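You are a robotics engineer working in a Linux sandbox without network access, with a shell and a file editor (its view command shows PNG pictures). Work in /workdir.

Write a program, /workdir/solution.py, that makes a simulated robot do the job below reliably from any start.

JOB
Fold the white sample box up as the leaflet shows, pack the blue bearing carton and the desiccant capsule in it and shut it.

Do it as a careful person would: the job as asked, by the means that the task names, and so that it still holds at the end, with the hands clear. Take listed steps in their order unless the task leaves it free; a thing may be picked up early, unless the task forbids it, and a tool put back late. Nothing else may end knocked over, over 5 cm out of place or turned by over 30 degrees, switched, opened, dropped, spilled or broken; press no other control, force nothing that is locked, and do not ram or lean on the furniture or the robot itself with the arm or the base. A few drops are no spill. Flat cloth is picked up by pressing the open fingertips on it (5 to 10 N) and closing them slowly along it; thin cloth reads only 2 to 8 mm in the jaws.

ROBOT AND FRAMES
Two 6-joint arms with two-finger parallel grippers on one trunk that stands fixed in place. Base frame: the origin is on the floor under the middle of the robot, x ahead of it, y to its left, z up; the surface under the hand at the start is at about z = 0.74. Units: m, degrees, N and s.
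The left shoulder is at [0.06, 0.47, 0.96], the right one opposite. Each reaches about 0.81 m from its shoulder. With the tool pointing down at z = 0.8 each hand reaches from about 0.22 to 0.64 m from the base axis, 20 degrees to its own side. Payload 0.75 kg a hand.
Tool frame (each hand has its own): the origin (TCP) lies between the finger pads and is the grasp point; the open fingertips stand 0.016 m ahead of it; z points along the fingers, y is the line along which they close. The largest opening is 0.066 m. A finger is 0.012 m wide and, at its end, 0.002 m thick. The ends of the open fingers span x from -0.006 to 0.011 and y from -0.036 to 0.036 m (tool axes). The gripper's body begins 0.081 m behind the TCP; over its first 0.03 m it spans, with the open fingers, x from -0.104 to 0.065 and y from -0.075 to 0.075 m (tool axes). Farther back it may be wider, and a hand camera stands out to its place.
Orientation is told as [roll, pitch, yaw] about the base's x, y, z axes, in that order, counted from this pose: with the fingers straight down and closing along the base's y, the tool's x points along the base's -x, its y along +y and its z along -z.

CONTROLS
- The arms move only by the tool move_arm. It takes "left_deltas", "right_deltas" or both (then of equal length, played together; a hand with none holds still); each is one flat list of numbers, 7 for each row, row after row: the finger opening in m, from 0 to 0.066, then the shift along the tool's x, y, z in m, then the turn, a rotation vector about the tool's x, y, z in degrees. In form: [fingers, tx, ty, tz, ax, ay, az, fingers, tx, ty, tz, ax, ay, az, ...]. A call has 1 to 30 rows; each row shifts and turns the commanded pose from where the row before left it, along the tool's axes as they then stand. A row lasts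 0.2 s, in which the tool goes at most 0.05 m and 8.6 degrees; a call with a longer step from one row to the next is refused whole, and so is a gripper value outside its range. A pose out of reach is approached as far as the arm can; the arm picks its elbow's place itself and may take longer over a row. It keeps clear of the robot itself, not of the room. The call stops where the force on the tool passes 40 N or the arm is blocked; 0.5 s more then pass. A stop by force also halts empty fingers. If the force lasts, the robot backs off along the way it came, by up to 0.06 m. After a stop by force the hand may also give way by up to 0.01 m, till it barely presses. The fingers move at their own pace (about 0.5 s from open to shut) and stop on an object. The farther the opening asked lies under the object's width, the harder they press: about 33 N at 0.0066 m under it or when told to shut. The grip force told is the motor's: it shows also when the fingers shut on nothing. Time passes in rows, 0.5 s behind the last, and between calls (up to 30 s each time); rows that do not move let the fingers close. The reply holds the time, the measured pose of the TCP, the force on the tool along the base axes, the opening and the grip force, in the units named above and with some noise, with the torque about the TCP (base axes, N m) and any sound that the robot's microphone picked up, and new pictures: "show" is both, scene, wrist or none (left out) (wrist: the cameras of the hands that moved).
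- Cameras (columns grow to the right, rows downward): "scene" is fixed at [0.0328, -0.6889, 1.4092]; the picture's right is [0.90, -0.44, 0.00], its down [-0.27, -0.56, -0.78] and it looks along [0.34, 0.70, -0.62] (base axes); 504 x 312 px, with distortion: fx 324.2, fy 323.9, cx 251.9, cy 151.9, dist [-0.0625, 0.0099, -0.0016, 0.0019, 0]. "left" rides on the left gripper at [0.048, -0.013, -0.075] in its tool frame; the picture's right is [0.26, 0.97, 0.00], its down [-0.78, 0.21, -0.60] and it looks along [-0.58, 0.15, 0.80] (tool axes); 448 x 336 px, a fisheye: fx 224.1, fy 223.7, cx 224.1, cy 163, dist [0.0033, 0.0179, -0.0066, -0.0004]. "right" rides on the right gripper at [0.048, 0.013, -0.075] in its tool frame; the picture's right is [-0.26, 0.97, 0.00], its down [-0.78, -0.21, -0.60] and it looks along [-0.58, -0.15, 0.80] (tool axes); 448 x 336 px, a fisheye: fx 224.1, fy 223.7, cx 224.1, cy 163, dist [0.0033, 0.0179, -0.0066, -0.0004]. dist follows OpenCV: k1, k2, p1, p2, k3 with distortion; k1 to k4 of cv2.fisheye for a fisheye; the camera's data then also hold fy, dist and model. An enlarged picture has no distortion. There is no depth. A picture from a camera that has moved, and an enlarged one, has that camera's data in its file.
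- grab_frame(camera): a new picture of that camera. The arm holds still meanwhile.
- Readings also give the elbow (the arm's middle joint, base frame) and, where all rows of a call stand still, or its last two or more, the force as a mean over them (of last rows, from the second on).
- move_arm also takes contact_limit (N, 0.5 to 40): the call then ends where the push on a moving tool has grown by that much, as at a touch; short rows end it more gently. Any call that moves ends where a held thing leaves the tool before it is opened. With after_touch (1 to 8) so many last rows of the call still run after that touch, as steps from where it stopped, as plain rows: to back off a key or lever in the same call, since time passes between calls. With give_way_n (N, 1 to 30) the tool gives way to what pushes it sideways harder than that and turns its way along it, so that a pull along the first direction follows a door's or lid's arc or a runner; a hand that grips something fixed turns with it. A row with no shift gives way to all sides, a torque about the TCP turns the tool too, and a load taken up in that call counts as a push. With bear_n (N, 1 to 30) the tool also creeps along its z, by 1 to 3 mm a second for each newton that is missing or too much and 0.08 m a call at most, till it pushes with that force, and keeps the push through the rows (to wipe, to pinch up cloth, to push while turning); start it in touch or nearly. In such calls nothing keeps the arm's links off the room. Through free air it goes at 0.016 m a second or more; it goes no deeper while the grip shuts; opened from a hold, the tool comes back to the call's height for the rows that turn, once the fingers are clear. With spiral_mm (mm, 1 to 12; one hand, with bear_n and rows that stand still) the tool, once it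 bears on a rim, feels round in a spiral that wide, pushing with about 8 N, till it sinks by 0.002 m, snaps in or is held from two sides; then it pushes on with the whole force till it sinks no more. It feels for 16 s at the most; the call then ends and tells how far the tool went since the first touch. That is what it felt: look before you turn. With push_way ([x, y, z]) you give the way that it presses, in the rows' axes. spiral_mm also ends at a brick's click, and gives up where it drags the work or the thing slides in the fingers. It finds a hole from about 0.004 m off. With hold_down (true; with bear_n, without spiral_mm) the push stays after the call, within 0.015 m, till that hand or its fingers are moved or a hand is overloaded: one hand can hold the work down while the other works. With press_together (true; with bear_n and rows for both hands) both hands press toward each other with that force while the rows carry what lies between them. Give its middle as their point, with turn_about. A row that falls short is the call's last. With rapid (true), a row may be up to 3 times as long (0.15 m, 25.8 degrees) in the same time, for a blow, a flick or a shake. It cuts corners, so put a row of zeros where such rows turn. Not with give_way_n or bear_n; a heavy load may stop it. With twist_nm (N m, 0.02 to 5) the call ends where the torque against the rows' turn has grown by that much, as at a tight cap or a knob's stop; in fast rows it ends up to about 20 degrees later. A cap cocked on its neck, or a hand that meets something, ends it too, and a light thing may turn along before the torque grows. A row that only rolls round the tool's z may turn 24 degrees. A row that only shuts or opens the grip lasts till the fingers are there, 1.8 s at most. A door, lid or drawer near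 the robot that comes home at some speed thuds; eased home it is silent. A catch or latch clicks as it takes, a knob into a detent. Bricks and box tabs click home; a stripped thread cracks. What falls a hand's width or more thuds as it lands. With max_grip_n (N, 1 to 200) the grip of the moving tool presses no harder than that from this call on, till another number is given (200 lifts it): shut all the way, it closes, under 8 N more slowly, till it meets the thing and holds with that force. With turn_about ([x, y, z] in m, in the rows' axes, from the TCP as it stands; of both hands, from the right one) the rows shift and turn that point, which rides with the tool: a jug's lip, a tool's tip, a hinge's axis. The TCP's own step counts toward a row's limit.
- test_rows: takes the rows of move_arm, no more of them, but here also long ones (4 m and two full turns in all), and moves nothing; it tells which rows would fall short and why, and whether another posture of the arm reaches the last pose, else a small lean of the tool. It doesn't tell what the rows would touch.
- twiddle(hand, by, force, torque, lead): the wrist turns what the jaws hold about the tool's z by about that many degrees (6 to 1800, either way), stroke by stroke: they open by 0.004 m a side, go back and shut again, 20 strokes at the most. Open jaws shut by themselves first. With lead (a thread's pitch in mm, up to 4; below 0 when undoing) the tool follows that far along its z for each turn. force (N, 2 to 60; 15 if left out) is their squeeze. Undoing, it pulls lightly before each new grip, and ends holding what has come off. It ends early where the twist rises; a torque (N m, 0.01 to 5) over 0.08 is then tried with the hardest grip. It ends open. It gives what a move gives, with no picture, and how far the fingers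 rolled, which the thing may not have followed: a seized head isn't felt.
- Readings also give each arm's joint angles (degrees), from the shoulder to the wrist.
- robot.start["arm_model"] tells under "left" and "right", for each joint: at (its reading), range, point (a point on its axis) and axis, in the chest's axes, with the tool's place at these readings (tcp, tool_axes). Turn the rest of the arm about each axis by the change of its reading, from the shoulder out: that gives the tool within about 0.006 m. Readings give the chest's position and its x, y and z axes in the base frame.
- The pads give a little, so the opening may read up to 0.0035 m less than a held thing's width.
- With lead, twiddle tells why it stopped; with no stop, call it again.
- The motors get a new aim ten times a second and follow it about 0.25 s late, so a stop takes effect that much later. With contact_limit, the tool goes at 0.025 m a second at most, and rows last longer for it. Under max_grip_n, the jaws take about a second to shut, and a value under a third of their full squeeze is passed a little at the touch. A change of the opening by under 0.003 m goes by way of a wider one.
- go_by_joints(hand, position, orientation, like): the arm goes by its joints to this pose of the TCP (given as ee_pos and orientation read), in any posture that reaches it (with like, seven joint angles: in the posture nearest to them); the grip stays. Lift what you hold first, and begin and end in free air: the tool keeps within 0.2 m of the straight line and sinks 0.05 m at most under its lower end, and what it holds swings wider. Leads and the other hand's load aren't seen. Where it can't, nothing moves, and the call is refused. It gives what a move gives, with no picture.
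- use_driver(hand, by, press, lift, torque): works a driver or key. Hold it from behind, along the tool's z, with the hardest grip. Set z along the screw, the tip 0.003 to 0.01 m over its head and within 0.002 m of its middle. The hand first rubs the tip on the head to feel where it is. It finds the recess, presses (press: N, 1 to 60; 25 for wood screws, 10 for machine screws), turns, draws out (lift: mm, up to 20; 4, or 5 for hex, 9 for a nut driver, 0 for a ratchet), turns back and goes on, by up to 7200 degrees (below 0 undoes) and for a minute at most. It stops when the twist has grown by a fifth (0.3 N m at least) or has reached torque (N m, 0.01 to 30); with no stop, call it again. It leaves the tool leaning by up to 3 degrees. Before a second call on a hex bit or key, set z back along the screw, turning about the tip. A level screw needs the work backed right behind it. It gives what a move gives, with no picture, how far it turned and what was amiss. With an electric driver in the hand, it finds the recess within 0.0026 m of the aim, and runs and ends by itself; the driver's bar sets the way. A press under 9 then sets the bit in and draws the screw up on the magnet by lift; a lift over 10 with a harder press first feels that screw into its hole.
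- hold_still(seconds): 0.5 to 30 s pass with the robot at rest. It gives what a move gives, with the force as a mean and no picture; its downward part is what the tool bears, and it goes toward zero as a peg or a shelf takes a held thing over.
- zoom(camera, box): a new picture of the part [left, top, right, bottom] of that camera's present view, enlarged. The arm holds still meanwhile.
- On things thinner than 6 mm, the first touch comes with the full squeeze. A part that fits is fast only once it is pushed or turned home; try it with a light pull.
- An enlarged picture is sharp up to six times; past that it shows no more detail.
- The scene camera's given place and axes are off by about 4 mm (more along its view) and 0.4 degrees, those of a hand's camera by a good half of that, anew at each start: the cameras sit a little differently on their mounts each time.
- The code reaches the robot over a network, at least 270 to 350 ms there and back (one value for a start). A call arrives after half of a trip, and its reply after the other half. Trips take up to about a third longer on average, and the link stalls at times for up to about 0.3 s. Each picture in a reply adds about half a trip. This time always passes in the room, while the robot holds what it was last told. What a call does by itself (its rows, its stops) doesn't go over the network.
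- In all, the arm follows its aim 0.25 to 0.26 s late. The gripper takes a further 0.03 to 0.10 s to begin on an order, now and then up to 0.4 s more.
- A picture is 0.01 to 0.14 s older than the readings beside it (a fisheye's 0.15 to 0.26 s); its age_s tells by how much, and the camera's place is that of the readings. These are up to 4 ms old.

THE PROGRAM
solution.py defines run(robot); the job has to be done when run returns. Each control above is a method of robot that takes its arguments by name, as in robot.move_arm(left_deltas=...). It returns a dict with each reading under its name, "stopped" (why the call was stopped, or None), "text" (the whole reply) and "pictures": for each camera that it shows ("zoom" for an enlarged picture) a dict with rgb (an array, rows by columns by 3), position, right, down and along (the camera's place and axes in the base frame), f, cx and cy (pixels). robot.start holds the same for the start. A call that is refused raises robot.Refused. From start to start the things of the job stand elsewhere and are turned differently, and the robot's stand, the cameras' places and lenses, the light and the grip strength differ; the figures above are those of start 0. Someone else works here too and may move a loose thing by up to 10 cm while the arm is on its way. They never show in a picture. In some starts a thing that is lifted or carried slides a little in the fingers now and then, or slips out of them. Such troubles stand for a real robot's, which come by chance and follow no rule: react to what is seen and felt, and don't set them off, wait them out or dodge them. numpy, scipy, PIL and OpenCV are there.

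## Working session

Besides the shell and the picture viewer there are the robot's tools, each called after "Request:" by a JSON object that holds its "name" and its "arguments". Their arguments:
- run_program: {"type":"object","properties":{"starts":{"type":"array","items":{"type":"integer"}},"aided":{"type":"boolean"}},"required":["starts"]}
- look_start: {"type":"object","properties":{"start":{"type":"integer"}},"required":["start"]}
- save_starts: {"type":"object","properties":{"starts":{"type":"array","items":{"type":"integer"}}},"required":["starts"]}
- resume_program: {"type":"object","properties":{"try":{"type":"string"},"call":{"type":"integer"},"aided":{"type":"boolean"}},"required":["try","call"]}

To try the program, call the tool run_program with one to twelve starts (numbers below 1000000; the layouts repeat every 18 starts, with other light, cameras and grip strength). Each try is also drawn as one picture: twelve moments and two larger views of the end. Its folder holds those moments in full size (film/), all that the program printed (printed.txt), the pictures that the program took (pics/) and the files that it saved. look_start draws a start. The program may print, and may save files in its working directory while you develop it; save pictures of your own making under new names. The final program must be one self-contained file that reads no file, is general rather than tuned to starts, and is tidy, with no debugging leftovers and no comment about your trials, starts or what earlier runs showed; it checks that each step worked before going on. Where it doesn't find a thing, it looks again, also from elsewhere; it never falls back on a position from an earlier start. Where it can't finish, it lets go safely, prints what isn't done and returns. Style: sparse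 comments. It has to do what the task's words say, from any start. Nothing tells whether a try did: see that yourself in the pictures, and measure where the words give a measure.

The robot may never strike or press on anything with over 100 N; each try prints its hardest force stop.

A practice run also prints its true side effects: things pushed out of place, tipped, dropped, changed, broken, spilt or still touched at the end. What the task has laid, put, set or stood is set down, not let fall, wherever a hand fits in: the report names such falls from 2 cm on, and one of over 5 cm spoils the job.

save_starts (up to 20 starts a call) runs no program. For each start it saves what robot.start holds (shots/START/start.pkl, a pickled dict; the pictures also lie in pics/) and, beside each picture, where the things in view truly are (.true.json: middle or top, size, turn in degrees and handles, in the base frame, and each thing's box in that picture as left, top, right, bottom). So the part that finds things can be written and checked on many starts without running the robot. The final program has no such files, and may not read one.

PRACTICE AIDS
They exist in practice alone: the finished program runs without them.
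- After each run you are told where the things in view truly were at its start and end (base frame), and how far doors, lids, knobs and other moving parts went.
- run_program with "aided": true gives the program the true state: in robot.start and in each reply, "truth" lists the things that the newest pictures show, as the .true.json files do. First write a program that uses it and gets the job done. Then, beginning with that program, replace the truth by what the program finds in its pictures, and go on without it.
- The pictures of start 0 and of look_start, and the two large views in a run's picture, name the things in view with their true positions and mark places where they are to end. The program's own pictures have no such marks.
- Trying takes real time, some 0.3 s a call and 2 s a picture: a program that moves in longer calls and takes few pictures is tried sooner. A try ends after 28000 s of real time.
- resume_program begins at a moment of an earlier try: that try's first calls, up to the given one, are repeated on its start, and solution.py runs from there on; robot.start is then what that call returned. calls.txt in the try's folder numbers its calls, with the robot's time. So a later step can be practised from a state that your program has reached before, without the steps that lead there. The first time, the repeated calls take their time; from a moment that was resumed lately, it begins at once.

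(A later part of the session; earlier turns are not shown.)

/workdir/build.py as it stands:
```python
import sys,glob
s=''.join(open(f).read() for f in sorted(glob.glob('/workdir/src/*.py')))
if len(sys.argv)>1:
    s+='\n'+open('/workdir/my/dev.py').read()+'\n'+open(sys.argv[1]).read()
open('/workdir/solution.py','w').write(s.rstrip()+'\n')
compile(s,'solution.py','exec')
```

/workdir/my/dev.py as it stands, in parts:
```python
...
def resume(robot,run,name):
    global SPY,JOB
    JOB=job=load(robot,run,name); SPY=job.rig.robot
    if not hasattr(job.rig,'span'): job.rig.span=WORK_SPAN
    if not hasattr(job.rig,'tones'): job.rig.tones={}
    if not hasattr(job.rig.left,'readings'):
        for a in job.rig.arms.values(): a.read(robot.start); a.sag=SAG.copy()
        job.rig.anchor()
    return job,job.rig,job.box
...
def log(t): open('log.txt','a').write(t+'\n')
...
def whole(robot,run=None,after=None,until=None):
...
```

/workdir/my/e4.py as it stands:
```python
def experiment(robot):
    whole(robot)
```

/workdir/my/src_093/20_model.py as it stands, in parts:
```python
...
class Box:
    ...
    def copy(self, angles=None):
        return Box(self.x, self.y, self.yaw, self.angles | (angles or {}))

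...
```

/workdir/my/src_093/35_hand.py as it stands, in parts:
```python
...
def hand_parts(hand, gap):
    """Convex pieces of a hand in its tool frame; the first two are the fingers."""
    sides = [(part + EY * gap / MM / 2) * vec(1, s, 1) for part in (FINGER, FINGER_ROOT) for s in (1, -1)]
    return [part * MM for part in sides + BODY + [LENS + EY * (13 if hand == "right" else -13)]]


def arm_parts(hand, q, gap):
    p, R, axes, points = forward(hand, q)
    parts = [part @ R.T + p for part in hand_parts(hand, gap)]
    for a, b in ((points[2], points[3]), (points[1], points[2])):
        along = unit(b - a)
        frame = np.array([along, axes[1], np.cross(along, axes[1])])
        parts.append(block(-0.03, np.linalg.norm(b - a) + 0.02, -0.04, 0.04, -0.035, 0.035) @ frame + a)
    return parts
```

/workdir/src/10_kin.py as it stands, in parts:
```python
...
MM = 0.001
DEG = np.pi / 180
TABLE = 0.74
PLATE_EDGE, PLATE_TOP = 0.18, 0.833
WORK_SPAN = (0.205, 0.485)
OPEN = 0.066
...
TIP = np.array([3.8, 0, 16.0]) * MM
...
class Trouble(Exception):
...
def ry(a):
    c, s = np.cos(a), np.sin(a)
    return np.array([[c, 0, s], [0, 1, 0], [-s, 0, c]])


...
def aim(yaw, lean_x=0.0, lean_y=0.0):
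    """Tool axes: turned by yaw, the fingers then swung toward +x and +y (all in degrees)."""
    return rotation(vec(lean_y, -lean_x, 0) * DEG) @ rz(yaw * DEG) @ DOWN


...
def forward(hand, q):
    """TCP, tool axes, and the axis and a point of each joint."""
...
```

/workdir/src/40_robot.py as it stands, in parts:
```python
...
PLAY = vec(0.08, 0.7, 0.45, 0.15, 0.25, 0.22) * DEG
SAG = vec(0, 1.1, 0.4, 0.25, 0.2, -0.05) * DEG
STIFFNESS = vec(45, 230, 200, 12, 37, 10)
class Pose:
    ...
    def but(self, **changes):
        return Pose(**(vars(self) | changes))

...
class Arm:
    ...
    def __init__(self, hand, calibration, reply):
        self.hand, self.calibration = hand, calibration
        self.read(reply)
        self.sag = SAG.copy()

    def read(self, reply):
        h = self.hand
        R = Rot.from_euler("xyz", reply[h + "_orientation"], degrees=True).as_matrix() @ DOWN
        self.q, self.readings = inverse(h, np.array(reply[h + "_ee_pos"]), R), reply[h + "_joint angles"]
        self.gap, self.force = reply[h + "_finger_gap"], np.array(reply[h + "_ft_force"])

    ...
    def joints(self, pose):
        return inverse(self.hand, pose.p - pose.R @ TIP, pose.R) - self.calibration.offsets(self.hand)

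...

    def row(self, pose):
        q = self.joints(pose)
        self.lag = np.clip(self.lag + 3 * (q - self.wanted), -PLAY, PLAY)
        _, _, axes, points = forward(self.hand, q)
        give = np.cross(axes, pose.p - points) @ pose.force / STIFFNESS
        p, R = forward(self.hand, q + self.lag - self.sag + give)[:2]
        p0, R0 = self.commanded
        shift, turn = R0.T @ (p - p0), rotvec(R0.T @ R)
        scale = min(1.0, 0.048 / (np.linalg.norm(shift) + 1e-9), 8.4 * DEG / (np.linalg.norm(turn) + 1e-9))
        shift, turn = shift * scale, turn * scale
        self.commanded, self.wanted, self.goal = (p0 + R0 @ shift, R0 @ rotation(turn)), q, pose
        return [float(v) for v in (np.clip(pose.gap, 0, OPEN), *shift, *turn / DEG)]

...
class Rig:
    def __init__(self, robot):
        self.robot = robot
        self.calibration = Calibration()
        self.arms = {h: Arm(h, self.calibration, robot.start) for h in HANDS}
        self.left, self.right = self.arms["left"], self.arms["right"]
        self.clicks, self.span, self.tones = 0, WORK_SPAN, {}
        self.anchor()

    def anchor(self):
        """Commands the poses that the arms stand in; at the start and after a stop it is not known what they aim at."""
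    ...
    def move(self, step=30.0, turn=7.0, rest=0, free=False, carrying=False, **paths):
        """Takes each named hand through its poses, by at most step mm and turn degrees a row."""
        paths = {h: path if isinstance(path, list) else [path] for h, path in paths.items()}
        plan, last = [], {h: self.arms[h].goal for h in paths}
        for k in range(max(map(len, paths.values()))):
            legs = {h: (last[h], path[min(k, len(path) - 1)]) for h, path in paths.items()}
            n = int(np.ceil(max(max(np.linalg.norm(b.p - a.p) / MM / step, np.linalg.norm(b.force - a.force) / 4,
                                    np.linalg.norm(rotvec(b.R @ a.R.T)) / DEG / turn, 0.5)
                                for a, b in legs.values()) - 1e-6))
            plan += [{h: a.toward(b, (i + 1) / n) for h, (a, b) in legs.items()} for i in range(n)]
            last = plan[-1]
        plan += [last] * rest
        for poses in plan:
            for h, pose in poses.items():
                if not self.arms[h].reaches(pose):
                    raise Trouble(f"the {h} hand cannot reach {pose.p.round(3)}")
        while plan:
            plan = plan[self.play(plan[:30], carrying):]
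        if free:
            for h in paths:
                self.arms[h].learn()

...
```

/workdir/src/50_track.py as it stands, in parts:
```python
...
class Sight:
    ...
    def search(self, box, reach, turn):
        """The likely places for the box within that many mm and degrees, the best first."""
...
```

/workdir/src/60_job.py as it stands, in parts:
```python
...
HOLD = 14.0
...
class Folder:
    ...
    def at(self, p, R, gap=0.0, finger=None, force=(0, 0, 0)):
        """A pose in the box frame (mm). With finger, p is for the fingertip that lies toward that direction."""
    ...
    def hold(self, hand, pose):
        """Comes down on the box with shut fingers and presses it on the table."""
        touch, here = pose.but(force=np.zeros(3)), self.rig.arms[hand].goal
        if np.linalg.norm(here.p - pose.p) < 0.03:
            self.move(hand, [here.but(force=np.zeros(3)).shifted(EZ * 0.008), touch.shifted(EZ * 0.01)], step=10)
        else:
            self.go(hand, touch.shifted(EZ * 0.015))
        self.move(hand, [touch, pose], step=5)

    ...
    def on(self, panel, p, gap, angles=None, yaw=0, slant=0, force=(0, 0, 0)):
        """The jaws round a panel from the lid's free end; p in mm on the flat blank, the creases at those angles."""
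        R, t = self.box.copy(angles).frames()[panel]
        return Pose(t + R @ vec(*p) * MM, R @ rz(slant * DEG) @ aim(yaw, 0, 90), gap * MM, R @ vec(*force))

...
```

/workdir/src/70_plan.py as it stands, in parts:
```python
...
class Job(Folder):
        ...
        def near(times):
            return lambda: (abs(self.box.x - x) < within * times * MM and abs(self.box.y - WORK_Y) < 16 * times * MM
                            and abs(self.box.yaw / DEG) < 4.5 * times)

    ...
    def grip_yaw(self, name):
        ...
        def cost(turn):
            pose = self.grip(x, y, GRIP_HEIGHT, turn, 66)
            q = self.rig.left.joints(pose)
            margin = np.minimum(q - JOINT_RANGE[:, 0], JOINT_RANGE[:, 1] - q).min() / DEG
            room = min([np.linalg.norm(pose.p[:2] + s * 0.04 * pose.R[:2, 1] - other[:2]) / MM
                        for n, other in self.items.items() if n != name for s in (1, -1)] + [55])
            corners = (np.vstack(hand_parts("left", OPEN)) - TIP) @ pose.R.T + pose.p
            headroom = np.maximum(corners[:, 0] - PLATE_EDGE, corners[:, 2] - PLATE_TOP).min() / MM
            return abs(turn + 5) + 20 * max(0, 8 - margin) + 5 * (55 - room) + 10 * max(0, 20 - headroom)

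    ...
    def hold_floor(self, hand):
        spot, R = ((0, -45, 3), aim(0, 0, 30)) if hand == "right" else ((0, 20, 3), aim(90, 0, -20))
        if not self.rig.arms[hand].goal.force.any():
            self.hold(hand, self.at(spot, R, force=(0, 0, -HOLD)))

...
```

```bash
cd /workdir; sed -n '/CHECKPOINT back call/,/CHECKPOINT lid/p' runs/100_start513/log.txt | sed 's/F=89 T=[0-9]*?* I=[0-9]*?* //; s/far=[0-9?]* fFE=[0-9?]* fBE=[0-9?]* near=[0-9?]* nFE=[0-9?]* nBE=[0-9?]* //; s/|l.*|r/|r/; s/z0.74. //' | cut -c1-250 | head -70
```

```text
CHECKPOINT back call 325
fold_wing>go [326|819s] box 0.358 -0.069 1.5 tilt0 B=30 L=14? |r*[ 115 -239 139] e[-1 -0 -2] g50 F[2 0 4] 
lid_folded>fold_wing [327|822s] box 0.358 -0.069 1.5 tilt0 B=30? L=15 |r*[ 99 -208 108] e[-1 1 -2] g2 F[-0 -0 3] 
lid_folded>fold_wing [328|828s] box 0.357 -0.070 0.6 tilt0 B=30? L=6 Fl=-17 far=89 fFE=90 fBE=88 fW=138 near=89 nFE=90 nBE=89 |r*[ 51 -198 123] e[ 1 -2 -0] g2 F[13 3 -6] 
lid_folded>fold_wing [329|833s] box 0.357 -0.070 0.6 tilt0 B=30 L=6? Fl=-5 far=89 fFE=90 fBE=88 fW=69 near=89 nFE=90 nBE=89 |r*[ 89 -210 167] e[-1 1 -2] g20 F[ 1 0 -7] 
look>go [330|838s] box 0.357 -0.070 0.6 tilt0 B=30 L=6? Fl=-5 far=89 fFE=90 fBE=88 fW=69? near=89 nFE=90 nBE=89 |r*[ -93 -202 250] e[-1 -1 0] g66 F[10 4 0] 
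^err 1 -0 0  q0.38
^after fold the far wing
flatten_wing>go [333|844s] box 0.357 -0.070 0.6 tilt0 B=30 L=6? Fl=-5 far=89 fFE=90 fBE=88 fW=69 near=89 nFE=90 nBE=89 |r*[ 102 -244 137] e[-0 -0 -2] g50 F[ 2 -0 4] 
lid_folded>flatten_wing [334|846s] box 0.357 -0.070 0.6 tilt0 B=30? L=10 Fl=-5 far=89 fFE=90 fBE=88 fW=69 near=89 nFE=90 nBE=89 |r*[ 97 -208 109] e[-1 1 -2] g23 F[12 -0 -5] 
lid_folded>flatten_wing [335|850s] box 0.353 -0.071 -2.3 tilt0 B=30? L=12 Fl=-5 far=89 fFE=90 fBE=88 fW=133 near=89 nFE=90 nBE=89 |r*[ 52 -212 111] e[9 3 6] g19 F[-6 -1 2] stopped in row 14 (right hand): the held thing left the tool; the commanded po
lid_folded>flatten_wing [338|853s] box 0.347 -0.064 -6.5 tilt0 B=30? L=12 Fl=-5 far=89 fFE=90 fBE=88 fW=91 near=89 nFE=90 nBE=89 |r*[ 45 -211 110] e[-1 0 2] g16 F[12 1 -7] 
lid_folded>flatten_wing [339|855s] box 0.347 -0.064 -6.5 tilt0 B=30? L=11 Fl=-5 far=89 fFE=90 fBE=88 fW=93 near=89 nFE=90 nBE=89 |r*[ 43 -213 108] e[-0 1 3] g0 F[ 6 -0 -2] 
lid_folded>flatten_wing [340|858s] box 0.347 -0.064 -6.9 tilt0 B=30 L=11? Fl=-4 far=89 fFE=90 fBE=88 fW=77 near=89 nFE=90 nBE=89 |r*[ 97 -241 143] e[-0 2 4] g24 F[ 1 2 -8] 
look>go [341|861s] box 0.347 -0.064 -6.9 tilt0 B=30 L=11? Fl=-4 far=89 fFE=90 fBE=88 fW=77? near=89 nFE=90 nBE=89 |r*[ -91 -201 255] e[-2 -0 5] g66 F[8 4 0] 
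^err 0 -1 0  q0.42
^after fold the far wing in
slide>release [344|867s] box 0.347 -0.064 -6.5 tilt0 B=29 L=11? Fl=-4 far=89 fFE=90 fBE=88 fW=77? near=89 nFE=90 nBE=89 |r [ -55 -216 254] e[-3 -1 4] g66 F[ 7 4 -1] 
pull>go [345|872s] box 0.347 -0.064 -6.5 tilt0 B=29 L=11? Fl=-4 far=89 fFE=90 fBE=88 fW=77? near=89 nFE=90 nBE=89 |r [ -55 -217 254] e[-3 -1 4] g66 F[ 4 4 -0] 
slide>pull [346|874s] box 0.346 -0.066 -6.5 tilt0 F=90 T=90 I=91 B=29 L=11? Fl=-4 far=89 fFE=90 fBE=88 fW=77? near=89 nFE=90 nBE=89 |r [ -55 -217 254] e[-3 -1 4] g66 F[ 5 2 -2] 
slide>pull [347|876s] box 0.358 -0.072 0.0 tilt0 F=90 T=90 I=91 B=29 L=11? Fl=-4 far=89 fFE=90 fBE=88 fW=77? near=89 nFE=90 nBE=89 |r [ -91 -201 254] e[-3 -1 4] g66 F[ 4 2 -1] 
slide>pull [348|878s] box 0.358 -0.072 0.0 tilt0 B=28 L=11? Fl=-4 far=89 fFE=90 fBE=88 fW=77? near=89 nFE=90 nBE=89 |r [ -92 -201 254] e[-4 -1 4] g66 F[ 4 3 -1] 
look>go [349|881s] box 0.358 -0.072 0.0 tilt0 B=28? L=12 Fl=-4 far=89 fFE=90 fBE=88? fW=77 near=89 nFE=90 nBE=89 |r [ -92 -201 254] e[-4 -1 4] g66 F[ 5 3 -1] 
^err 0 1 0  q0.37
^after slide the box into place
hold>go [353|888s] box 0.358 -0.072 0.0 tilt0 B=28 L=12? Fl=-4 far=89 fFE=90 fBE=88 fW=77? near=89 nFE=90 nBE=89 |r [ -92 -202 255] e[-4 -1 5] g66 F[ 3 1 -0] 
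hold_floor>hold [354|890s] box 0.359 -0.074 0.0 tilt0 B=28 L=12? Fl=-4 far=89 fFE=90 fBE=88 fW=77? near=89 nFE=90 nBE=89 |r [ -92 -202 255] e[-4 -1 5] g66 F[3 1 0] 
flatten_wing>go [355|894s] box 0.359 -0.074 0.0 tilt0 B=28 L=12? Fl=-4 far=89 fFE=90 fBE=88 fW=77 near=89 nFE=90 nBE=89 |r*[ 94 -240 139] e[-5 2 -1] g50 F[-6 -1 3] 
lid_folded>flatten_wing [356|896s] box 0.359 -0.074 0.0 tilt0 B=28? L=12 Fl=-4 far=89 fFE=90 fBE=88 fW=77 near=89 nFE=90 nBE=89 |r*[ 96 -207 114] e[2 0 2] g26 F[11 0 -5] 
lid_folded>flatten_wing [357|900s] box 0.351 -0.076 -6.9 tilt0 B=28? L=17 Fl=-4 far=89 fFE=90 fBE=88 fW=94 near=89 nFE=90 nBE=89 |r*[ 51 -219 109] e[ 8 -5 5] g0 F[11 -1 -1] 
lid_folded>flatten_wing [358|902s] box 0.351 -0.076 -6.9 tilt0 B=30 L=17? Fl=-4 far=89 fFE=90 fBE=88 fW=77 near=89 nFE=90 nBE=89 |r*[ 98 -242 142] e[1 1 2] g23 F[ 2 1 -8] 
look>go [359|906s] box 0.351 -0.076 -6.9 tilt0 B=30 L=17? Fl=-4 far=89 fFE=90 fBE=88 fW=77? near=89 nFE=90 nBE=89 |r*[ -89 -201 254] e[-1 -0 4] g66 F[ 5 3 -1] 
^err 0 -1 0 L:-4? q0.42
^after fold the far wing in
slide>release [362|912s] box 0.352 -0.076 -6.9 tilt0 B=30 L=17? Fl=-4 far=89 fFE=90 fBE=88 fW=77? near=89 nFE=90 nBE=89 |r [ -57 -205 254] e[-2 -1 4] g66 F[ 4 3 -1] 
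pull>go [363|916s] box 0.352 -0.076 -6.9 tilt0 B=30 L=17? Fl=-4 far=89 fFE=90 fBE=88 fW=77? near=89 nFE=90 nBE=89 |r [ -58 -205 254] e[-2 -1 4] g66 F[ 4 2 -1] 
slide>pull [364|919s] box 0.352 -0.077 -6.9 tilt0 F=90 T=89 I=92 B=30 L=17? Fl=-4 far=89 fFE=90 fBE=87 fW=77? near=89 nFE=90 nBE=89 |r [ -58 -205 254] e[-2 -1 4] g66 F[ 3 2 -1] 
slide>pull [365|921s] box 0.359 -0.072 0.0 tilt0 F=90 T=89 I=92 B=29 L=17? Fl=-4 far=89 fFE=90 fBE=87 fW=77? near=89 nFE=90 nBE=89 |r [ -90 -201 254] e[-2 -1 4] g66 F[ 3 1 -0] 
slide>pull [366|923s] box 0.359 -0.072 0.0 tilt0 B=29 L=17? Fl=-4 far=89 fFE=90 fBE=87 fW=77? near=89 nFE=90 nBE=89 |r [ -91 -201 254] e[-3 -1 4] g66 F[ 3 2 -1] 
look>go [367|926s] box 0.359 -0.072 0.0 tilt0 B=29? L=14 Fl=-4 far=89 fFE=90 fBE=87? fW=77 near=89 nFE=90 nBE=89 |r [ -91 -201 254] e[-3 -1 4] g66 F[ 3 1 -0] 
^err 0 0 -0  q0.37
^after slide the box into place
hold>go [371|933s] box 0.359 -0.072 0.0 tilt0 B=29 L=14? Fl=-4 far=89 fFE=90 fBE=87 fW=77? near=89 nFE=90 nBE=89 |r [ -90 -202 254] e[-3 -1 4] g66 F[ 3 1 -1] 
hold_floor>hold [372|935s] box 0.359 -0.073 0.0 tilt0 B=29 L=14? Fl=-4 far=89 fFE=90 fBE=87 fW=77? near=89 nFE=90 nBE=89 |r [ -90 -202 254] e[-3 -1 4] g66 F[ 2 1 -0] 
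flatten_wing>go [373|938s] box 0.359 -0.072 0.0 tilt0 B=29 L=14? Fl=-4 far=89 fFE=90 fBE=87 fW=77 near=89 nFE=90 nBE=89 |r*[ 100 -236 146] e[ 0 -0 -1] g50 F[-9 -1 2] 
lid_folded>flatten_wing [374|940s] box 0.359 -0.072 0.0 tilt0 B=29? L=14 Fl=-4 far=89 fFE=90 fBE=87 fW=77 near=89 nFE=90 nBE=89 |r*[ 95 -203 116] e[ 1 0 -0] g27 F[12 0 -5] 
lid_folded>flatten_wing [375|944s] box 0.351 -0.073 -6.9 tilt0 B=29? L=13 Fl=-4 far=89 fFE=90 fBE=87 fW=89 near=89 nFE=90 nBE=89 |r*[ 51 -217 111] e[ 8 -7 2] g0 F[-1 -0 -1] stopped in row 16 (right hand): the held thing left the tool; the commanded p
lid_folded>flatten_wing [378|948s] box 0.350 -0.073 -8.0 tilt0 B=29? L=16 Fl=-4 far=89 fFE=90 fBE=87 fW=84 near=89 nFE=90 nBE=89 |r*[ 48 -214 111] e[ 5 -4 2] g0 F[ 4 -2 2] 
lid_folded>flatten_wing [379|951s] box 0.350 -0.073 -8.0 tilt0 B=30 L=16? Fl=-4 far=89 fFE=90 fBE=87 fW=77 near=89 nFE=90 nBE=89 |r*[ 99 -236 148] e[1 1 1] g24 F[-0 0 -6] 
look>go [380|955s] box 0.350 -0.073 -8.0 tilt0 B=30 L=16? Fl=-4 far=89 fFE=90 fBE=87 fW=77? near=89 nFE=90 nBE=89 |r*[ -86 -202 252] e[ 1 -1 2] g65 F[ 9 5 -0] 
^err 1 -1 0  q0.42
^after fold the far wing in
slide>release [383|961s] box 0.350 -0.073 -8.0 tilt0 B=30 L=16? Fl=-4 far=89 fFE=90 fBE=87 fW=77? near=89 nFE=90 nBE=89 |r [ -51 -209 252] e[ 0 -1 2] g65 F[ 6 5 -1] 
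pull>go [384|966s] box 0.350 -0.073 -8.0 tilt0 B=30 L=16? Fl=-4 far=89 fFE=90 fBE=87 fW=77? near=89 nFE=90 nBE=89 |r [ -51 -209 252] e[-0 -1 2] g65 F[ 5 4 -1] 
slide>pull [385|968s] box 0.350 -0.074 -8.0 tilt0 F=90 T=87 I=93 B=30 L=16? Fl=-4 far=89 fFE=90 fBE=87 fW=77? near=89 nFE=90 nBE=89 |r [ -51 -209 252] e[-0 -1 2] g65 F[ 4 4 -1] 
slide>pull [386|970s] box 0.357 -0.074 -0.6 tilt0 F=90 T=88 I=93 B=29 L=16? Fl=-4 far=89 fFE=90 fBE=87 fW=77? near=89 nFE=90 nBE=89 |r [ -88 -201 252] e[-0 -1 2] g65 F[ 4 2 -0] 
slide>pull [387|972s] box 0.357 -0.074 -0.5 tilt0 B=29 L=16? Fl=-4 far=89 fFE=90 fBE=87 fW=77? near=89 nFE=90 nBE=89 |r [ -89 -201 252] e[-1 -1 2] g65 F[ 5 3 -1] 
look>go [388|975s] box 0.357 -0.074 -0.5 tilt0 B=29? L=14 Fl=-4 far=89 fFE=90 fBE=87? fW=77 near=89 nFE=90 nBE=89 |r [ -89 -201 252] e[-1 -1 2] g65 F[ 5 2 -0] 
^err -0 0 0  q0.36
^after slide the box into place
hold>go [392|982s] box 0.357 -0.074 -0.5 tilt0 B=29 L=14? Fl=-4 far=89 fFE=90 fBE=87 fW=77? near=89 nFE=90 nBE=89 |r [ -85 -201 252] e[-1 -1 2] g65 F[ 3 1 -0] 
hold_floor>hold [393|984s] box 0.357 -0.075 -0.5 tilt0 B=29 L=14? Fl=-4 far=89 fFE=90 fBE=87 fW=77? near=89 nFE=90 nBE=89 |r [ -85 -201 252] e[-1 -1 2] g65 F[ 2 1 -0] 
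flatten_wing>go [394|987s] box 0.357 -0.075 -0.5 tilt0 B=29 L=14? Fl=-4 far=89 fFE=90 fBE=87 fW=77 near=89 nFE=90 nBE=89 |r*[ 98 -237 145] e[-1 -0 -1] g50 F[-5 1 3] 
lid_folded>flatten_wing [395|989s] box 0.357 -0.075 -0.5 tilt0 B=29? L=14 Fl=-4 far=89 fFE=90 fBE=87 fW=77 near=89 nFE=90 nBE=89 |r*[ 94 -202 117] e[-0 1 0] g27 F[11 1 -4] 
lid_folded>flatten_wing [396|993s] box 0.354 -0.075 -2.9 tilt0 B=29? L=12 Fl=-4 far=89 fFE=90 fBE=87 fW=172 near=89 nFE=90 nBE=89 |r*[ 48 -211 111] e[ 5 -1 2] g6 F[10 -1 0] 
lid_folded>flatten_wing [397|996s] box 0.354 -0.075 -2.9 tilt0 B=31 L=12? Fl=-4 far=89 fFE=90 fBE=87 fW=92 near=89 nFE=90 nBE=89 |r*[ 98 -236 147] e[1 1 1] g23 F[ 1 2 -7] 
look>go [398|1000s] box 0.354 -0.075 -2.9 tilt0 B=31 L=12? Fl=-4 far=89 fFE=90 fBE=87 fW=92? near=89 nFE=90 nBE=89 |r*[ -84 -201 253] e[ 0 -1 3] g66 F[10 5 0] 
^err 1 -1 0  q0.38
^after fold the far wing in
fold_wing>go [401|1005s] box 0.354 -0.075 -2.9 tilt0 B=31 L=12? Fl=-4 far=89 fFE=90 fBE=87 fW=92? near=89 nFE=90 nBE=89 |r*[-108 -238 144] e[0 1 1] g51 F[ 3 -1 3] 
```

```bash
cd /workdir; python3 - <<'E'
import glob,re,collections
for d in sorted(glob.glob('runs/09[3-9]*')+glob.glob('runs/1*')):
    prev=None; out=[]
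    for l in open(d+'/log.txt'):
        m=re.search(r'^(\S+) \[(\d+)\|.*?box (\S+) (\S+) z\S+ (\S+)',l)
        if not m: continue
        v=[float(m[k]) for k in (3,4,5)]
        if prev and not re.search('drag|pull',m[1]) and (abs(v[2]-prev[2])>1.5 or max(abs(v[0]-prev[0]),abs(v[1]-prev[1]))>.004): out.append(f"{m[1].split('>')[-1]}[{m[2]}] {1000*(v[0]-prev[0]):.0f},{1000*(v[1]-prev[1]):.0f},{v[2]-prev[2]:.0f}")
        prev=v
    print(d[5:],' | '.join(out))
E
```

```text
093_start3 crease_side[108] -11,-1,-1 | crease_side[109] 10,-1,0 | crease_side[110] -1,8,-1 | crease_side[121] -3,-2,-2 | crease_side[123] -1,9,0 | flatten_wing[291] -4,-2,-3 | flatten_wing[316] 3,2,3
093_start6 crease_side[124] -11,0,-1 | crease_side[125] 9,-1,0 | crease_side[126] -1,6,0 | crease_side[150] -4,-2,-2 | crease_side[152] -3,7,0 | raise_side[161] -5,-2,-2 | raise_side[188] 4,2,0 | flatten_wing[323] -5,-1,-4 | flatten_wing[348] 3,2,3
094_start0 crease_side[115] -11,-2,-1 | crease_side[116] 9,0,-0 | crease_side[135] -3,6,0 | flatten_wing[321] -5,-2,-4 | flatten_wing[335] 5,2,3
094_start1 crease_side[111] -11,-2,-1 | crease_side[112] 10,0,0 | crease_side[113] 0,4,-0 | crease_side[124] -3,-1,-2 | crease_side[126] -4,7,0 | raise_side[135] -4,-2,-2 | raise_side[162] 8,4,1 | flatten_wing[293] -5,-1,-3 | flatten_wing[307] 3,1,3 | tuck_flap[360] 1,-4,0
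094_start2 crease_side[124] -31,3,-1 | crease_side[125] 9,-1,-0 | crease_side[126] 4,0,0 | crease_side[161] -15,3,1 | crease_side[162] -18,1,-1 | crease_side[163] 9,-1,-1 | crease_side[164] 4,0,0 | crease_side[185] -17,7,1 | crease_side[186] -12,-2,-2 | crease_side[187] 10,1,0 | crease_side[210] -37,7,2 | crease_side[211] 8,-1,-1 | crease_side[212] 4,0,0
095_start10 
095_start14 crease_side[158] -11,-1,-1 | crease_side[159] 10,-1,0 | crease_side[160] -1,6,0 | crease_side[182] -13,0,-0 | crease_side[183] 12,-1,0 | crease_side[208] -3,-2,-2 | crease_side[210] -4,7,1 | raise_side[258] 6,3,0 | flatten_wing[386] -5,-2,-4 | flatten_wing[411] 4,2,3 | tuck_flap[464] 0,-5,0
095_start2 crease_side[123] -14,-1,-1 | crease_side[124] 12,0,0 | crease_side[138] -3,7,0 | flatten_wing[316] -5,-2,-3 | flatten_wing[334] -9,-3,-7 | flatten_wing[359] 4,2,2 | tuck_flap[410] -1,6,1
099_start10 crease_side[96] -10,-2,-1 | crease_side[97] 9,0,0 | crease_side[98] 0,6,-1 | crease_side[114] -11,-1,-1 | crease_side[115] 9,0,0 | crease_side[116] 1,6,-1 | crease_side[132] -12,0,-0 | crease_side[133] 10,-1,-0 | crease_side[134] 1,7,0 | crease_side[164] -4,6,0 | flatten_wing[339] -5,-2,-4 | flatten_wing[364] 3,2,2
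099_start533 crease_side[142] -11,-2,-1 | crease_side[143] 10,-1,-0 | crease_side[144] -1,5,0 | crease_side[160] -3,-2,-2 | crease_side[162] -2,7,0 | raise_side[210] 4,3,-1 | flatten_wing[334] -5,-1,-4 | flatten_wing[359] 5,1,3
099_start534 crease_side[106] -11,-1,-1 | crease_side[107] 9,-1,0 | crease_side[108] 0,7,0 | crease_side[131] -3,-2,-2 | crease_side[133] -4,8,0 | raise_side[169] 5,3,0 | fold_wing[302] -2,-1,-2 | flatten_wing[309] -4,-2,-3 | flatten_wing[338] 4,2,3
100_start508 crease_side[115] -11,-2,-1 | crease_side[116] 9,0,-0 | crease_side[117] -1,7,0 | crease_side[132] -2,-2,-2 | crease_side[135] -1,7,0 | raise_side[184] 6,4,1 | flatten_wing[321] -5,-2,-4 | flatten_wing[335] 5,2,4
100_start513 crease_side[113] -10,-1,-0 | crease_side[114] 9,-1,-0 | crease_side[115] 0,6,-0 | crease_side[126] -14,0,-0 | crease_side[127] 12,-1,-0 | crease_side[153] -3,7,0 | raise_side[202] 5,3,0 | flatten_wing[335] -4,-1,-3 | flatten_wing[338] -6,7,-4 | flatten_wing[357] -8,-2,-7 | flatten_wing[375] -8,-1,-7 | flatten_wing[396] -3,0,-2 | flatten_wing[410] 5,2,4
100_start537 crease_side[116] -10,-1,-1 | crease_side[117] 9,0,0 | crease_side[118] 0,7,-1 | crease_side[129] -11,1,0 | crease_side[130] 10,-1,-0 | crease_side[155] -2,7,0 | flatten_wing[331] -5,-2,-4 | flatten_wing[345] 5,2,4 | flatten_wing[353] -4,-2,-3 | tuck_flap[400] -1,4,0
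100_start556 crease_side[111] -14,-1,-0 | crease_side[112] 12,0,-0 | crease_side[124] -4,-2,-2 | crease_side[126] -3,6,0 | raise_side[147] -3,-2,-2
100_start557 crease_side[96] -10,-1,-1 | crease_side[97] 9,0,0 | crease_side[98] 0,7,-1 | crease_side[116] -3,9,0 | raise_side[152] 5,3,1 | flatten_wing[287] -4,-1,-3 | flatten_wing[312] 3,2,3 | set_down[337] 3,-5,0
```

```bash
cd /workdir; cp -r src my/src_100; python3 - <<'E'
import re
def sub(f,a,b):
    s=open(f).read(); assert s.count(a)==1,(f,a,s.count(a)); open(f,'w').write(s.replace(a,b))
sub('src/10_kin.py','PLATE_EDGE, PLATE_TOP = 0.18, 0.833\n','PLATE_CORNER = np.array([0.18, 0, 0.833])\n')
sub('src/35_hand.py','''def arm_parts(hand, q, gap):''','''def headroom(hand, p, R, gap):
    """How far a hand with its TCP at p stays from the plate that the arms stand on."""
    ways = np.array([ry(a)[:, 2] for a in np.linspace(0, np.pi / 2, 7)])
    return min(((part @ R.T + p - PLATE_CORNER) @ ways.T).min(0).max() for part in hand_parts(hand, gap))


def arm_parts(hand, q, gap):''')
sub('src/40_robot.py','''    def row(self, pose):
        q = self.joints(pose)
        self.lag = np.clip(self.lag + 3 * (q - self.wanted), -PLAY, PLAY)
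        _, _, axes, points = forward(self.hand, q)
        give = np.cross(axes, pose.p - points) @ pose.force / STIFFNESS
        p, R = forward(self.hand, q + self.lag - self.sag + give)[:2]
''','''    def order(self, pose):
        """The joint angles to ask for, so that the soft joints come to the pose and push with its force."""
        q = self.joints(pose)
        _, _, axes, points = forward(self.hand, q)
        return q - self.sag + np.cross(axes, pose.p - points) @ pose.force / STIFFNESS

    def off_plate(self, pose):
        """Leans the hand away from the robot's plate where, by its own readings, the robot would find it too near."""
        for _ in range(16):
            if headroom(self.hand, *forward(self.hand, self.order(pose))[:2], pose.gap) > self.margin:
                break
            pose = pose.but(R=ry(0.5 * DEG) @ pose.R)
        return pose

    def row(self, pose):
        q = self.joints(pose)
        self.lag = np.clip(self.lag + 3 * (q - self.wanted), -PLAY, PLAY)
        p, R = forward(self.hand, self.order(pose) + self.lag)[:2]
''')
sub('src/40_robot.py','''        self.sag = SAG.copy()
''','''        self.sag, self.margin = SAG.copy(), 4 * MM
''')
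sub('src/40_robot.py','''        plan += [last] * rest
''','''        plan = [{h: self.arms[h].off_plate(pose) for h, pose in poses.items()} for poses in plan + [last] * rest]
''')
sub('src/40_robot.py','''                self.anchor()
                raise Trouble(f"the {h} hand fell short")''','''                self.arms[h].margin += 4 * MM * ("robot's body" in reply["text"])
                self.anchor()
                raise Trouble(f"the {h} hand fell short")''')
sub('src/70_plan.py','''            corners = (np.vstack(hand_parts("left", OPEN)) - TIP) @ pose.R.T + pose.p
            headroom = np.maximum(corners[:, 0] - PLATE_EDGE, corners[:, 2] - PLATE_TOP).min() / MM
            return abs(turn + 5) + 20 * max(0, 8 - margin) + 5 * (55 - room) + 10 * max(0, 20 - headroom)''',
'''            clear = headroom("left", pose.p - pose.R @ TIP, pose.R, OPEN) / MM
            return abs(turn + 5) + 20 * max(0, 8 - margin) + 5 * (55 - room) + 10 * max(0, 20 - clear)''')
sub('src/70_plan.py','''        spot, R = ((0, -45, 3), aim(0, 0, 30)) if hand == "right" else ((0, 20, 3), aim(90, 0, -20))
        if not self.rig.arms[hand].goal.force.any():
            self.hold(hand, self.at(spot, R, force=(0, 0, -HOLD)))''','''        """The left hand presses with its fingers apart, since work on the lid tends to turn the box."""
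        spot, R, gap = ((0, -45, 3), aim(0, 0, 30), 0) if hand == "right" else ((0, 20, 3), aim(90, 0, -20), 66)
        if not self.rig.arms[hand].goal.force.any():
            self.hold(hand, self.at(spot, R, gap, force=(0, 0, -HOLD)))''')
sub('src/60_job.py','Comes down on the box with shut fingers and presses it on the table.','Comes down on the box and presses it on the table.')
sub('my/dev.py',"    if not hasattr(job.rig,'tones'): job.rig.tones={}\n","    if not hasattr(job.rig,'tones'): job.rig.tones={}\n    for a in job.rig.arms.values(): a.margin=getattr(a,'margin',.004)\n")
E
grep -n "PLATE_" src/*.py my/*.py | grep -v "^my/t3"; python3 build.py my/e4.py; UNSURE= LIM=8 NOBOX=1 LX=.4925 python3 my/mock.py 11 2>&1 | tail -30
```

```text
src/10_kin.py:15:PLATE_CORNER = np.array([0.18, 0, 0.833])
src/35_hand.py:27:    return min(((part @ R.T + p - PLATE_CORNER) @ ways.T).min(0).max() for part in hand_parts(hand, gap))
src/50_track.py:6:PLATE = block(-0.1, PLATE_EDGE, -0.7, 0.7, 0.8, PLATE_TOP)
Traceback (most recent call last):
  File "/workdir/my/mock.py", line 6, in <module>
    G=runpy.run_path('/workdir/solution.py'); G=G['run'].__globals__; G['MOCK']=True
  File "/workdir/solution.py", line 665, in <module>
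    PLATE = block(-0.1, PLATE_EDGE, -0.7, 0.7, 0.8, PLATE_TOP)
                        ^^^^^^^^^^
NameError: name 'PLATE_EDGE' is not defined
```

```bash
cd /workdir; python3 - <<'E'
def sub(f,a,b):
    s=open(f).read(); assert s.count(a)==1,(f,a,s.count(a)); open(f,'w').write(s.replace(a,b))
sub('src/10_kin.py','PLATE_CORNER = np.array([0.18, 0, 0.833])\n','PLATE_EDGE, PLATE_TOP = 0.18, 0.833\n')
sub('src/35_hand.py','p - PLATE_CORNER)','p - (PLATE_EDGE, 0, PLATE_TOP))')
E
python3 build.py my/e4.py; LIM=8 LX=.4925 python3 my/mock.py 11 2>&1 | tail -40 | cut -c1-220
```

```text
  ! crease_side:1250<sides_up:1820<persist:1925 leaflet=8(r:rail w:leaflet)
  ! crease_side:1250<sides_up:1820<persist:1925 leaflet=8(r:rail w:leaflet)
  ! crease_top:1412<front_rolled:1869<persist:1925 box=-10(l:root+ b:inner) joint=3(left q2)
  ! crease_top:1413<front_rolled:1869<persist:1925 box=1(l:root+ b:inner)
  ! roll_front:1432<roll:1855<front_rolled:1871<persist:1925 box=-13(l:root+ b:inner)
  ! roll_front:1434<roll:1855<front_rolled:1871<persist:1925 box=-13(l:root+ b:inner)
  ! roll_front:1436<roll:1855<front_rolled:1871<persist:1925 box=1(l:root+ b:inner)
  ! fold_wing:1367<lid_folded:1882<persist:1925 box=-4(r:root- b:flap)
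  ! fold_wing:1368<lid_folded:1882<persist:1925 box=-0(r:root- b:flap)
  ! flatten_wing:1383<lid_folded:1884<persist:1925 leaflet=6(r:bracket w:leaflet)
  ! flatten_wing:1384<lid_folded:1884<persist:1925 box=2(r:root- b:flap)
  ! flatten_wing:1385<lid_folded:1884<persist:1925 box=6(r:root- b:flap)
  ! fold_wing:1367<lid_folded:1882<persist:1925 box=-6(r:root+ b:flap)
  ! fold_wing:1368<lid_folded:1882<persist:1925 box=-3(r:root+ b:flap)
  ! flatten_wing:1384<lid_folded:1884<persist:1925 box=2(r:root- b:flap)
  ! flatten_wing:1385<lid_folded:1884<persist:1925 box=6(r:root- b:flap)
  ! lower_lid:1485<close:1895<shut:1899<persist:1925 box=-21(r:rail b:lid)
  ! lower_lid:1486<close:1895<shut:1899<persist:1925 box=-21(r:rail b:lid)
DONE
clock 800
```

```bash
cd /workdir; cat > my/e5.py <<'E'
def experiment(robot):
    here=os.getcwd()
    if '513' in here: whole(robot,'100','back ears')
    else: whole(robot,'100','rolled')
E
python3 build.py my/e5.py; grep CHECKPOINT runs/100_start513/log.txt
```

```text
CHECKPOINT survey call 33
CHECKPOINT clear call 46
CHECKPOINT place call 96
CHECKPOINT sides call 210
CHECKPOINT front ears call 239
CHECKPOINT front call 272
CHECKPOINT rolled call 294
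CHECKPOINT back ears call 309
CHECKPOINT back call 325
CHECKPOINT lid call 421
CHECKPOINT packed call 452
CHECKPOINT shut call 469
```

Request:
{"name": "resume_program", "arguments": {"try": "100_start556", "call": 271, "aided": true}}

```text
start 556: the program ran to its end; ended at 889 s after 66 calls; force stops 0; side effects: none; picture: runs/101_start556/film.png
truly, at the start (base frame, m): white sample box middle [0.397, -0.188, 0.741], turned 164.0 degrees; blue bearing carton middle [0.284, 0.148, 0.75], turned 122.0 degrees; white sample box inside top [0.397, -0.189, 0.743], turned 164.0 degrees; desiccant capsule middle [0.23, 0.255, 0.75], turned -20.0 degrees; white sample box front wall middle [0.427, -0.085, 0.741], turned to -0.0 degrees (shut 90.0, open 0.0); white sample box right side middle [0.3, -0.159, 0.741], turned to -0.0 degrees (shut 90.0, open 0.0); white sample box wall top middle [0.435, -0.059, 0.741], turned to -0.0 degrees (shut 90.0, open 0.0); white sample box right front ear middle [0.33, -0.056, 0.741], turned to -0.0 degrees (shut 90.0, open 0.0); white sample box inner wall middle [0.442, -0.032, 0.741], turned to 0.0 degrees (shut 90.0, open 0.0); white sample box left side middle [0.494, -0.216, 0.741], turned to -0.0 degrees (shut 90.0, open 0.0); white sample box left front ear middle [0.524, -0.113, 0.741], turned to -0.0 degrees (shut 90.0, open 0.0); white sample box back wall middle [0.368, -0.29, 0.741], turned to -0.0 degrees (shut 90.0, open 0.0); white sample box right back ear middle [0.271, -0.261, 0.741], turned to 0.0 degrees (shut 90.0, open 0.0); white sample box left back ear middle [0.465, -0.317, 0.741], turned to 0.0 degrees (shut 90.0, open 0.0); leaflet middle [0.67, -0.026, 0.873],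 turned -96.0 degrees; white sample box lid middle [0.339, -0.387, 0.741], turned to 0.0 degrees (shut 90.0, open 0.0)
truly, at the end (base frame, m): white sample box middle [0.351, -0.068, 0.741], turned -179.0 degrees; blue bearing carton middle [0.435, 0.192, 0.75], turned -179.0 degrees; white sample box inside top [0.351, -0.07, 0.743], turned -179.0 degrees; desiccant capsule middle [0.23, 0.255, 0.75], turned -20.0 degrees; white sample box right lid wing middle [0.264, -0.28, 0.749], turned to 0.8 degrees (shut 90.0, open 0.0); white sample box lid middle [0.355, -0.275, 0.749], turned to -2.5 degrees (shut 90.0, open 0.0); white sample box right back ear middle [0.303, -0.147, 0.766], turned to 90.2 degrees (shut 90.0, open 0.0); white sample box lid flap middle [0.356, -0.371, 0.753], turned to 1.3 degrees (shut 90.0, open 0.0); white sample box back wall middle [0.353, -0.174, 0.744], turned to 5.0 degrees (shut 90.0, open 0.0); white sample box left back ear middle [0.402, -0.147, 0.766], turned to 87.6 degrees (shut 90.0, open 0.0); white sample box left lid wing middle [0.445, -0.277, 0.749], turned to 0.1 degrees (shut 90.0, open 0.0); white sample box right side middle [0.274, -0.069, 0.766], turned to 89.3 degrees (shut 90.0, open 0.0); white sample box left side middle [0.428, -0.067, 0.766], turned to 89.1 degrees (shut 90.0, open 0.0); white sample box wall top middle [0.35, 0.011, 0.791], turned to 89.1 degrees (shut 90.0, open 0.0); white sample box front wall middle [0.35, 0.014, 0.766], turned to 89.4 degrees (shut 90.0, open 0.0); white sample box right front ear middle [0.302, 0.01, 0.766], turned to 89.6 degrees (shut 90.0, open 0.0)
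truly, parts that move: white sample box front wall turns from 90 (shut) to 0 (open) degrees: -0 at the start, -0.1 to 90.9 on the way, 89.4 at the end; white sample box right side turns from 90 (shut) to 0 (open) degrees: -0 at the start, -0.1 to 161 on the way, 89.3 at the end; white sample box wall top turns from 90 (shut) to 0 (open) degrees: -0 at the start, -0.7 to 104.8 on the way, 89.1 at the end; white sample box right front ear turns from 90 (shut) to 0 (open) degrees: -0 at the start, -77.8 to 171.1 on the way, 89.6 at the end; white sample box inner wall turns from 90 (shut) to 0 (open) degrees: 0 at the start, -0.4 to 109.7 on the way, 90.1 at the end; white sample box left side turns from 90 (shut) to 0 (open) degrees: -0 at the start, -0 to 149 on the way, 89.1 at the end; white sample box left front ear turns from 90 (shut) to 0 (open) degrees: -0 at the start, -34.5 to 159.6 on the way, 89.6 at the end; white sample box back wall turns from 90 (shut) to 0 (open) degrees: -0 at the start, -0 to 24.4 on the way, 5 at the end
achieve:1659 < achieve:2138 < bend:1665 < back_up:1875 < persist:1925 < whole:2147 < experiment:2155 < run:2046 Unfinished("lift the lid's edge")
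```

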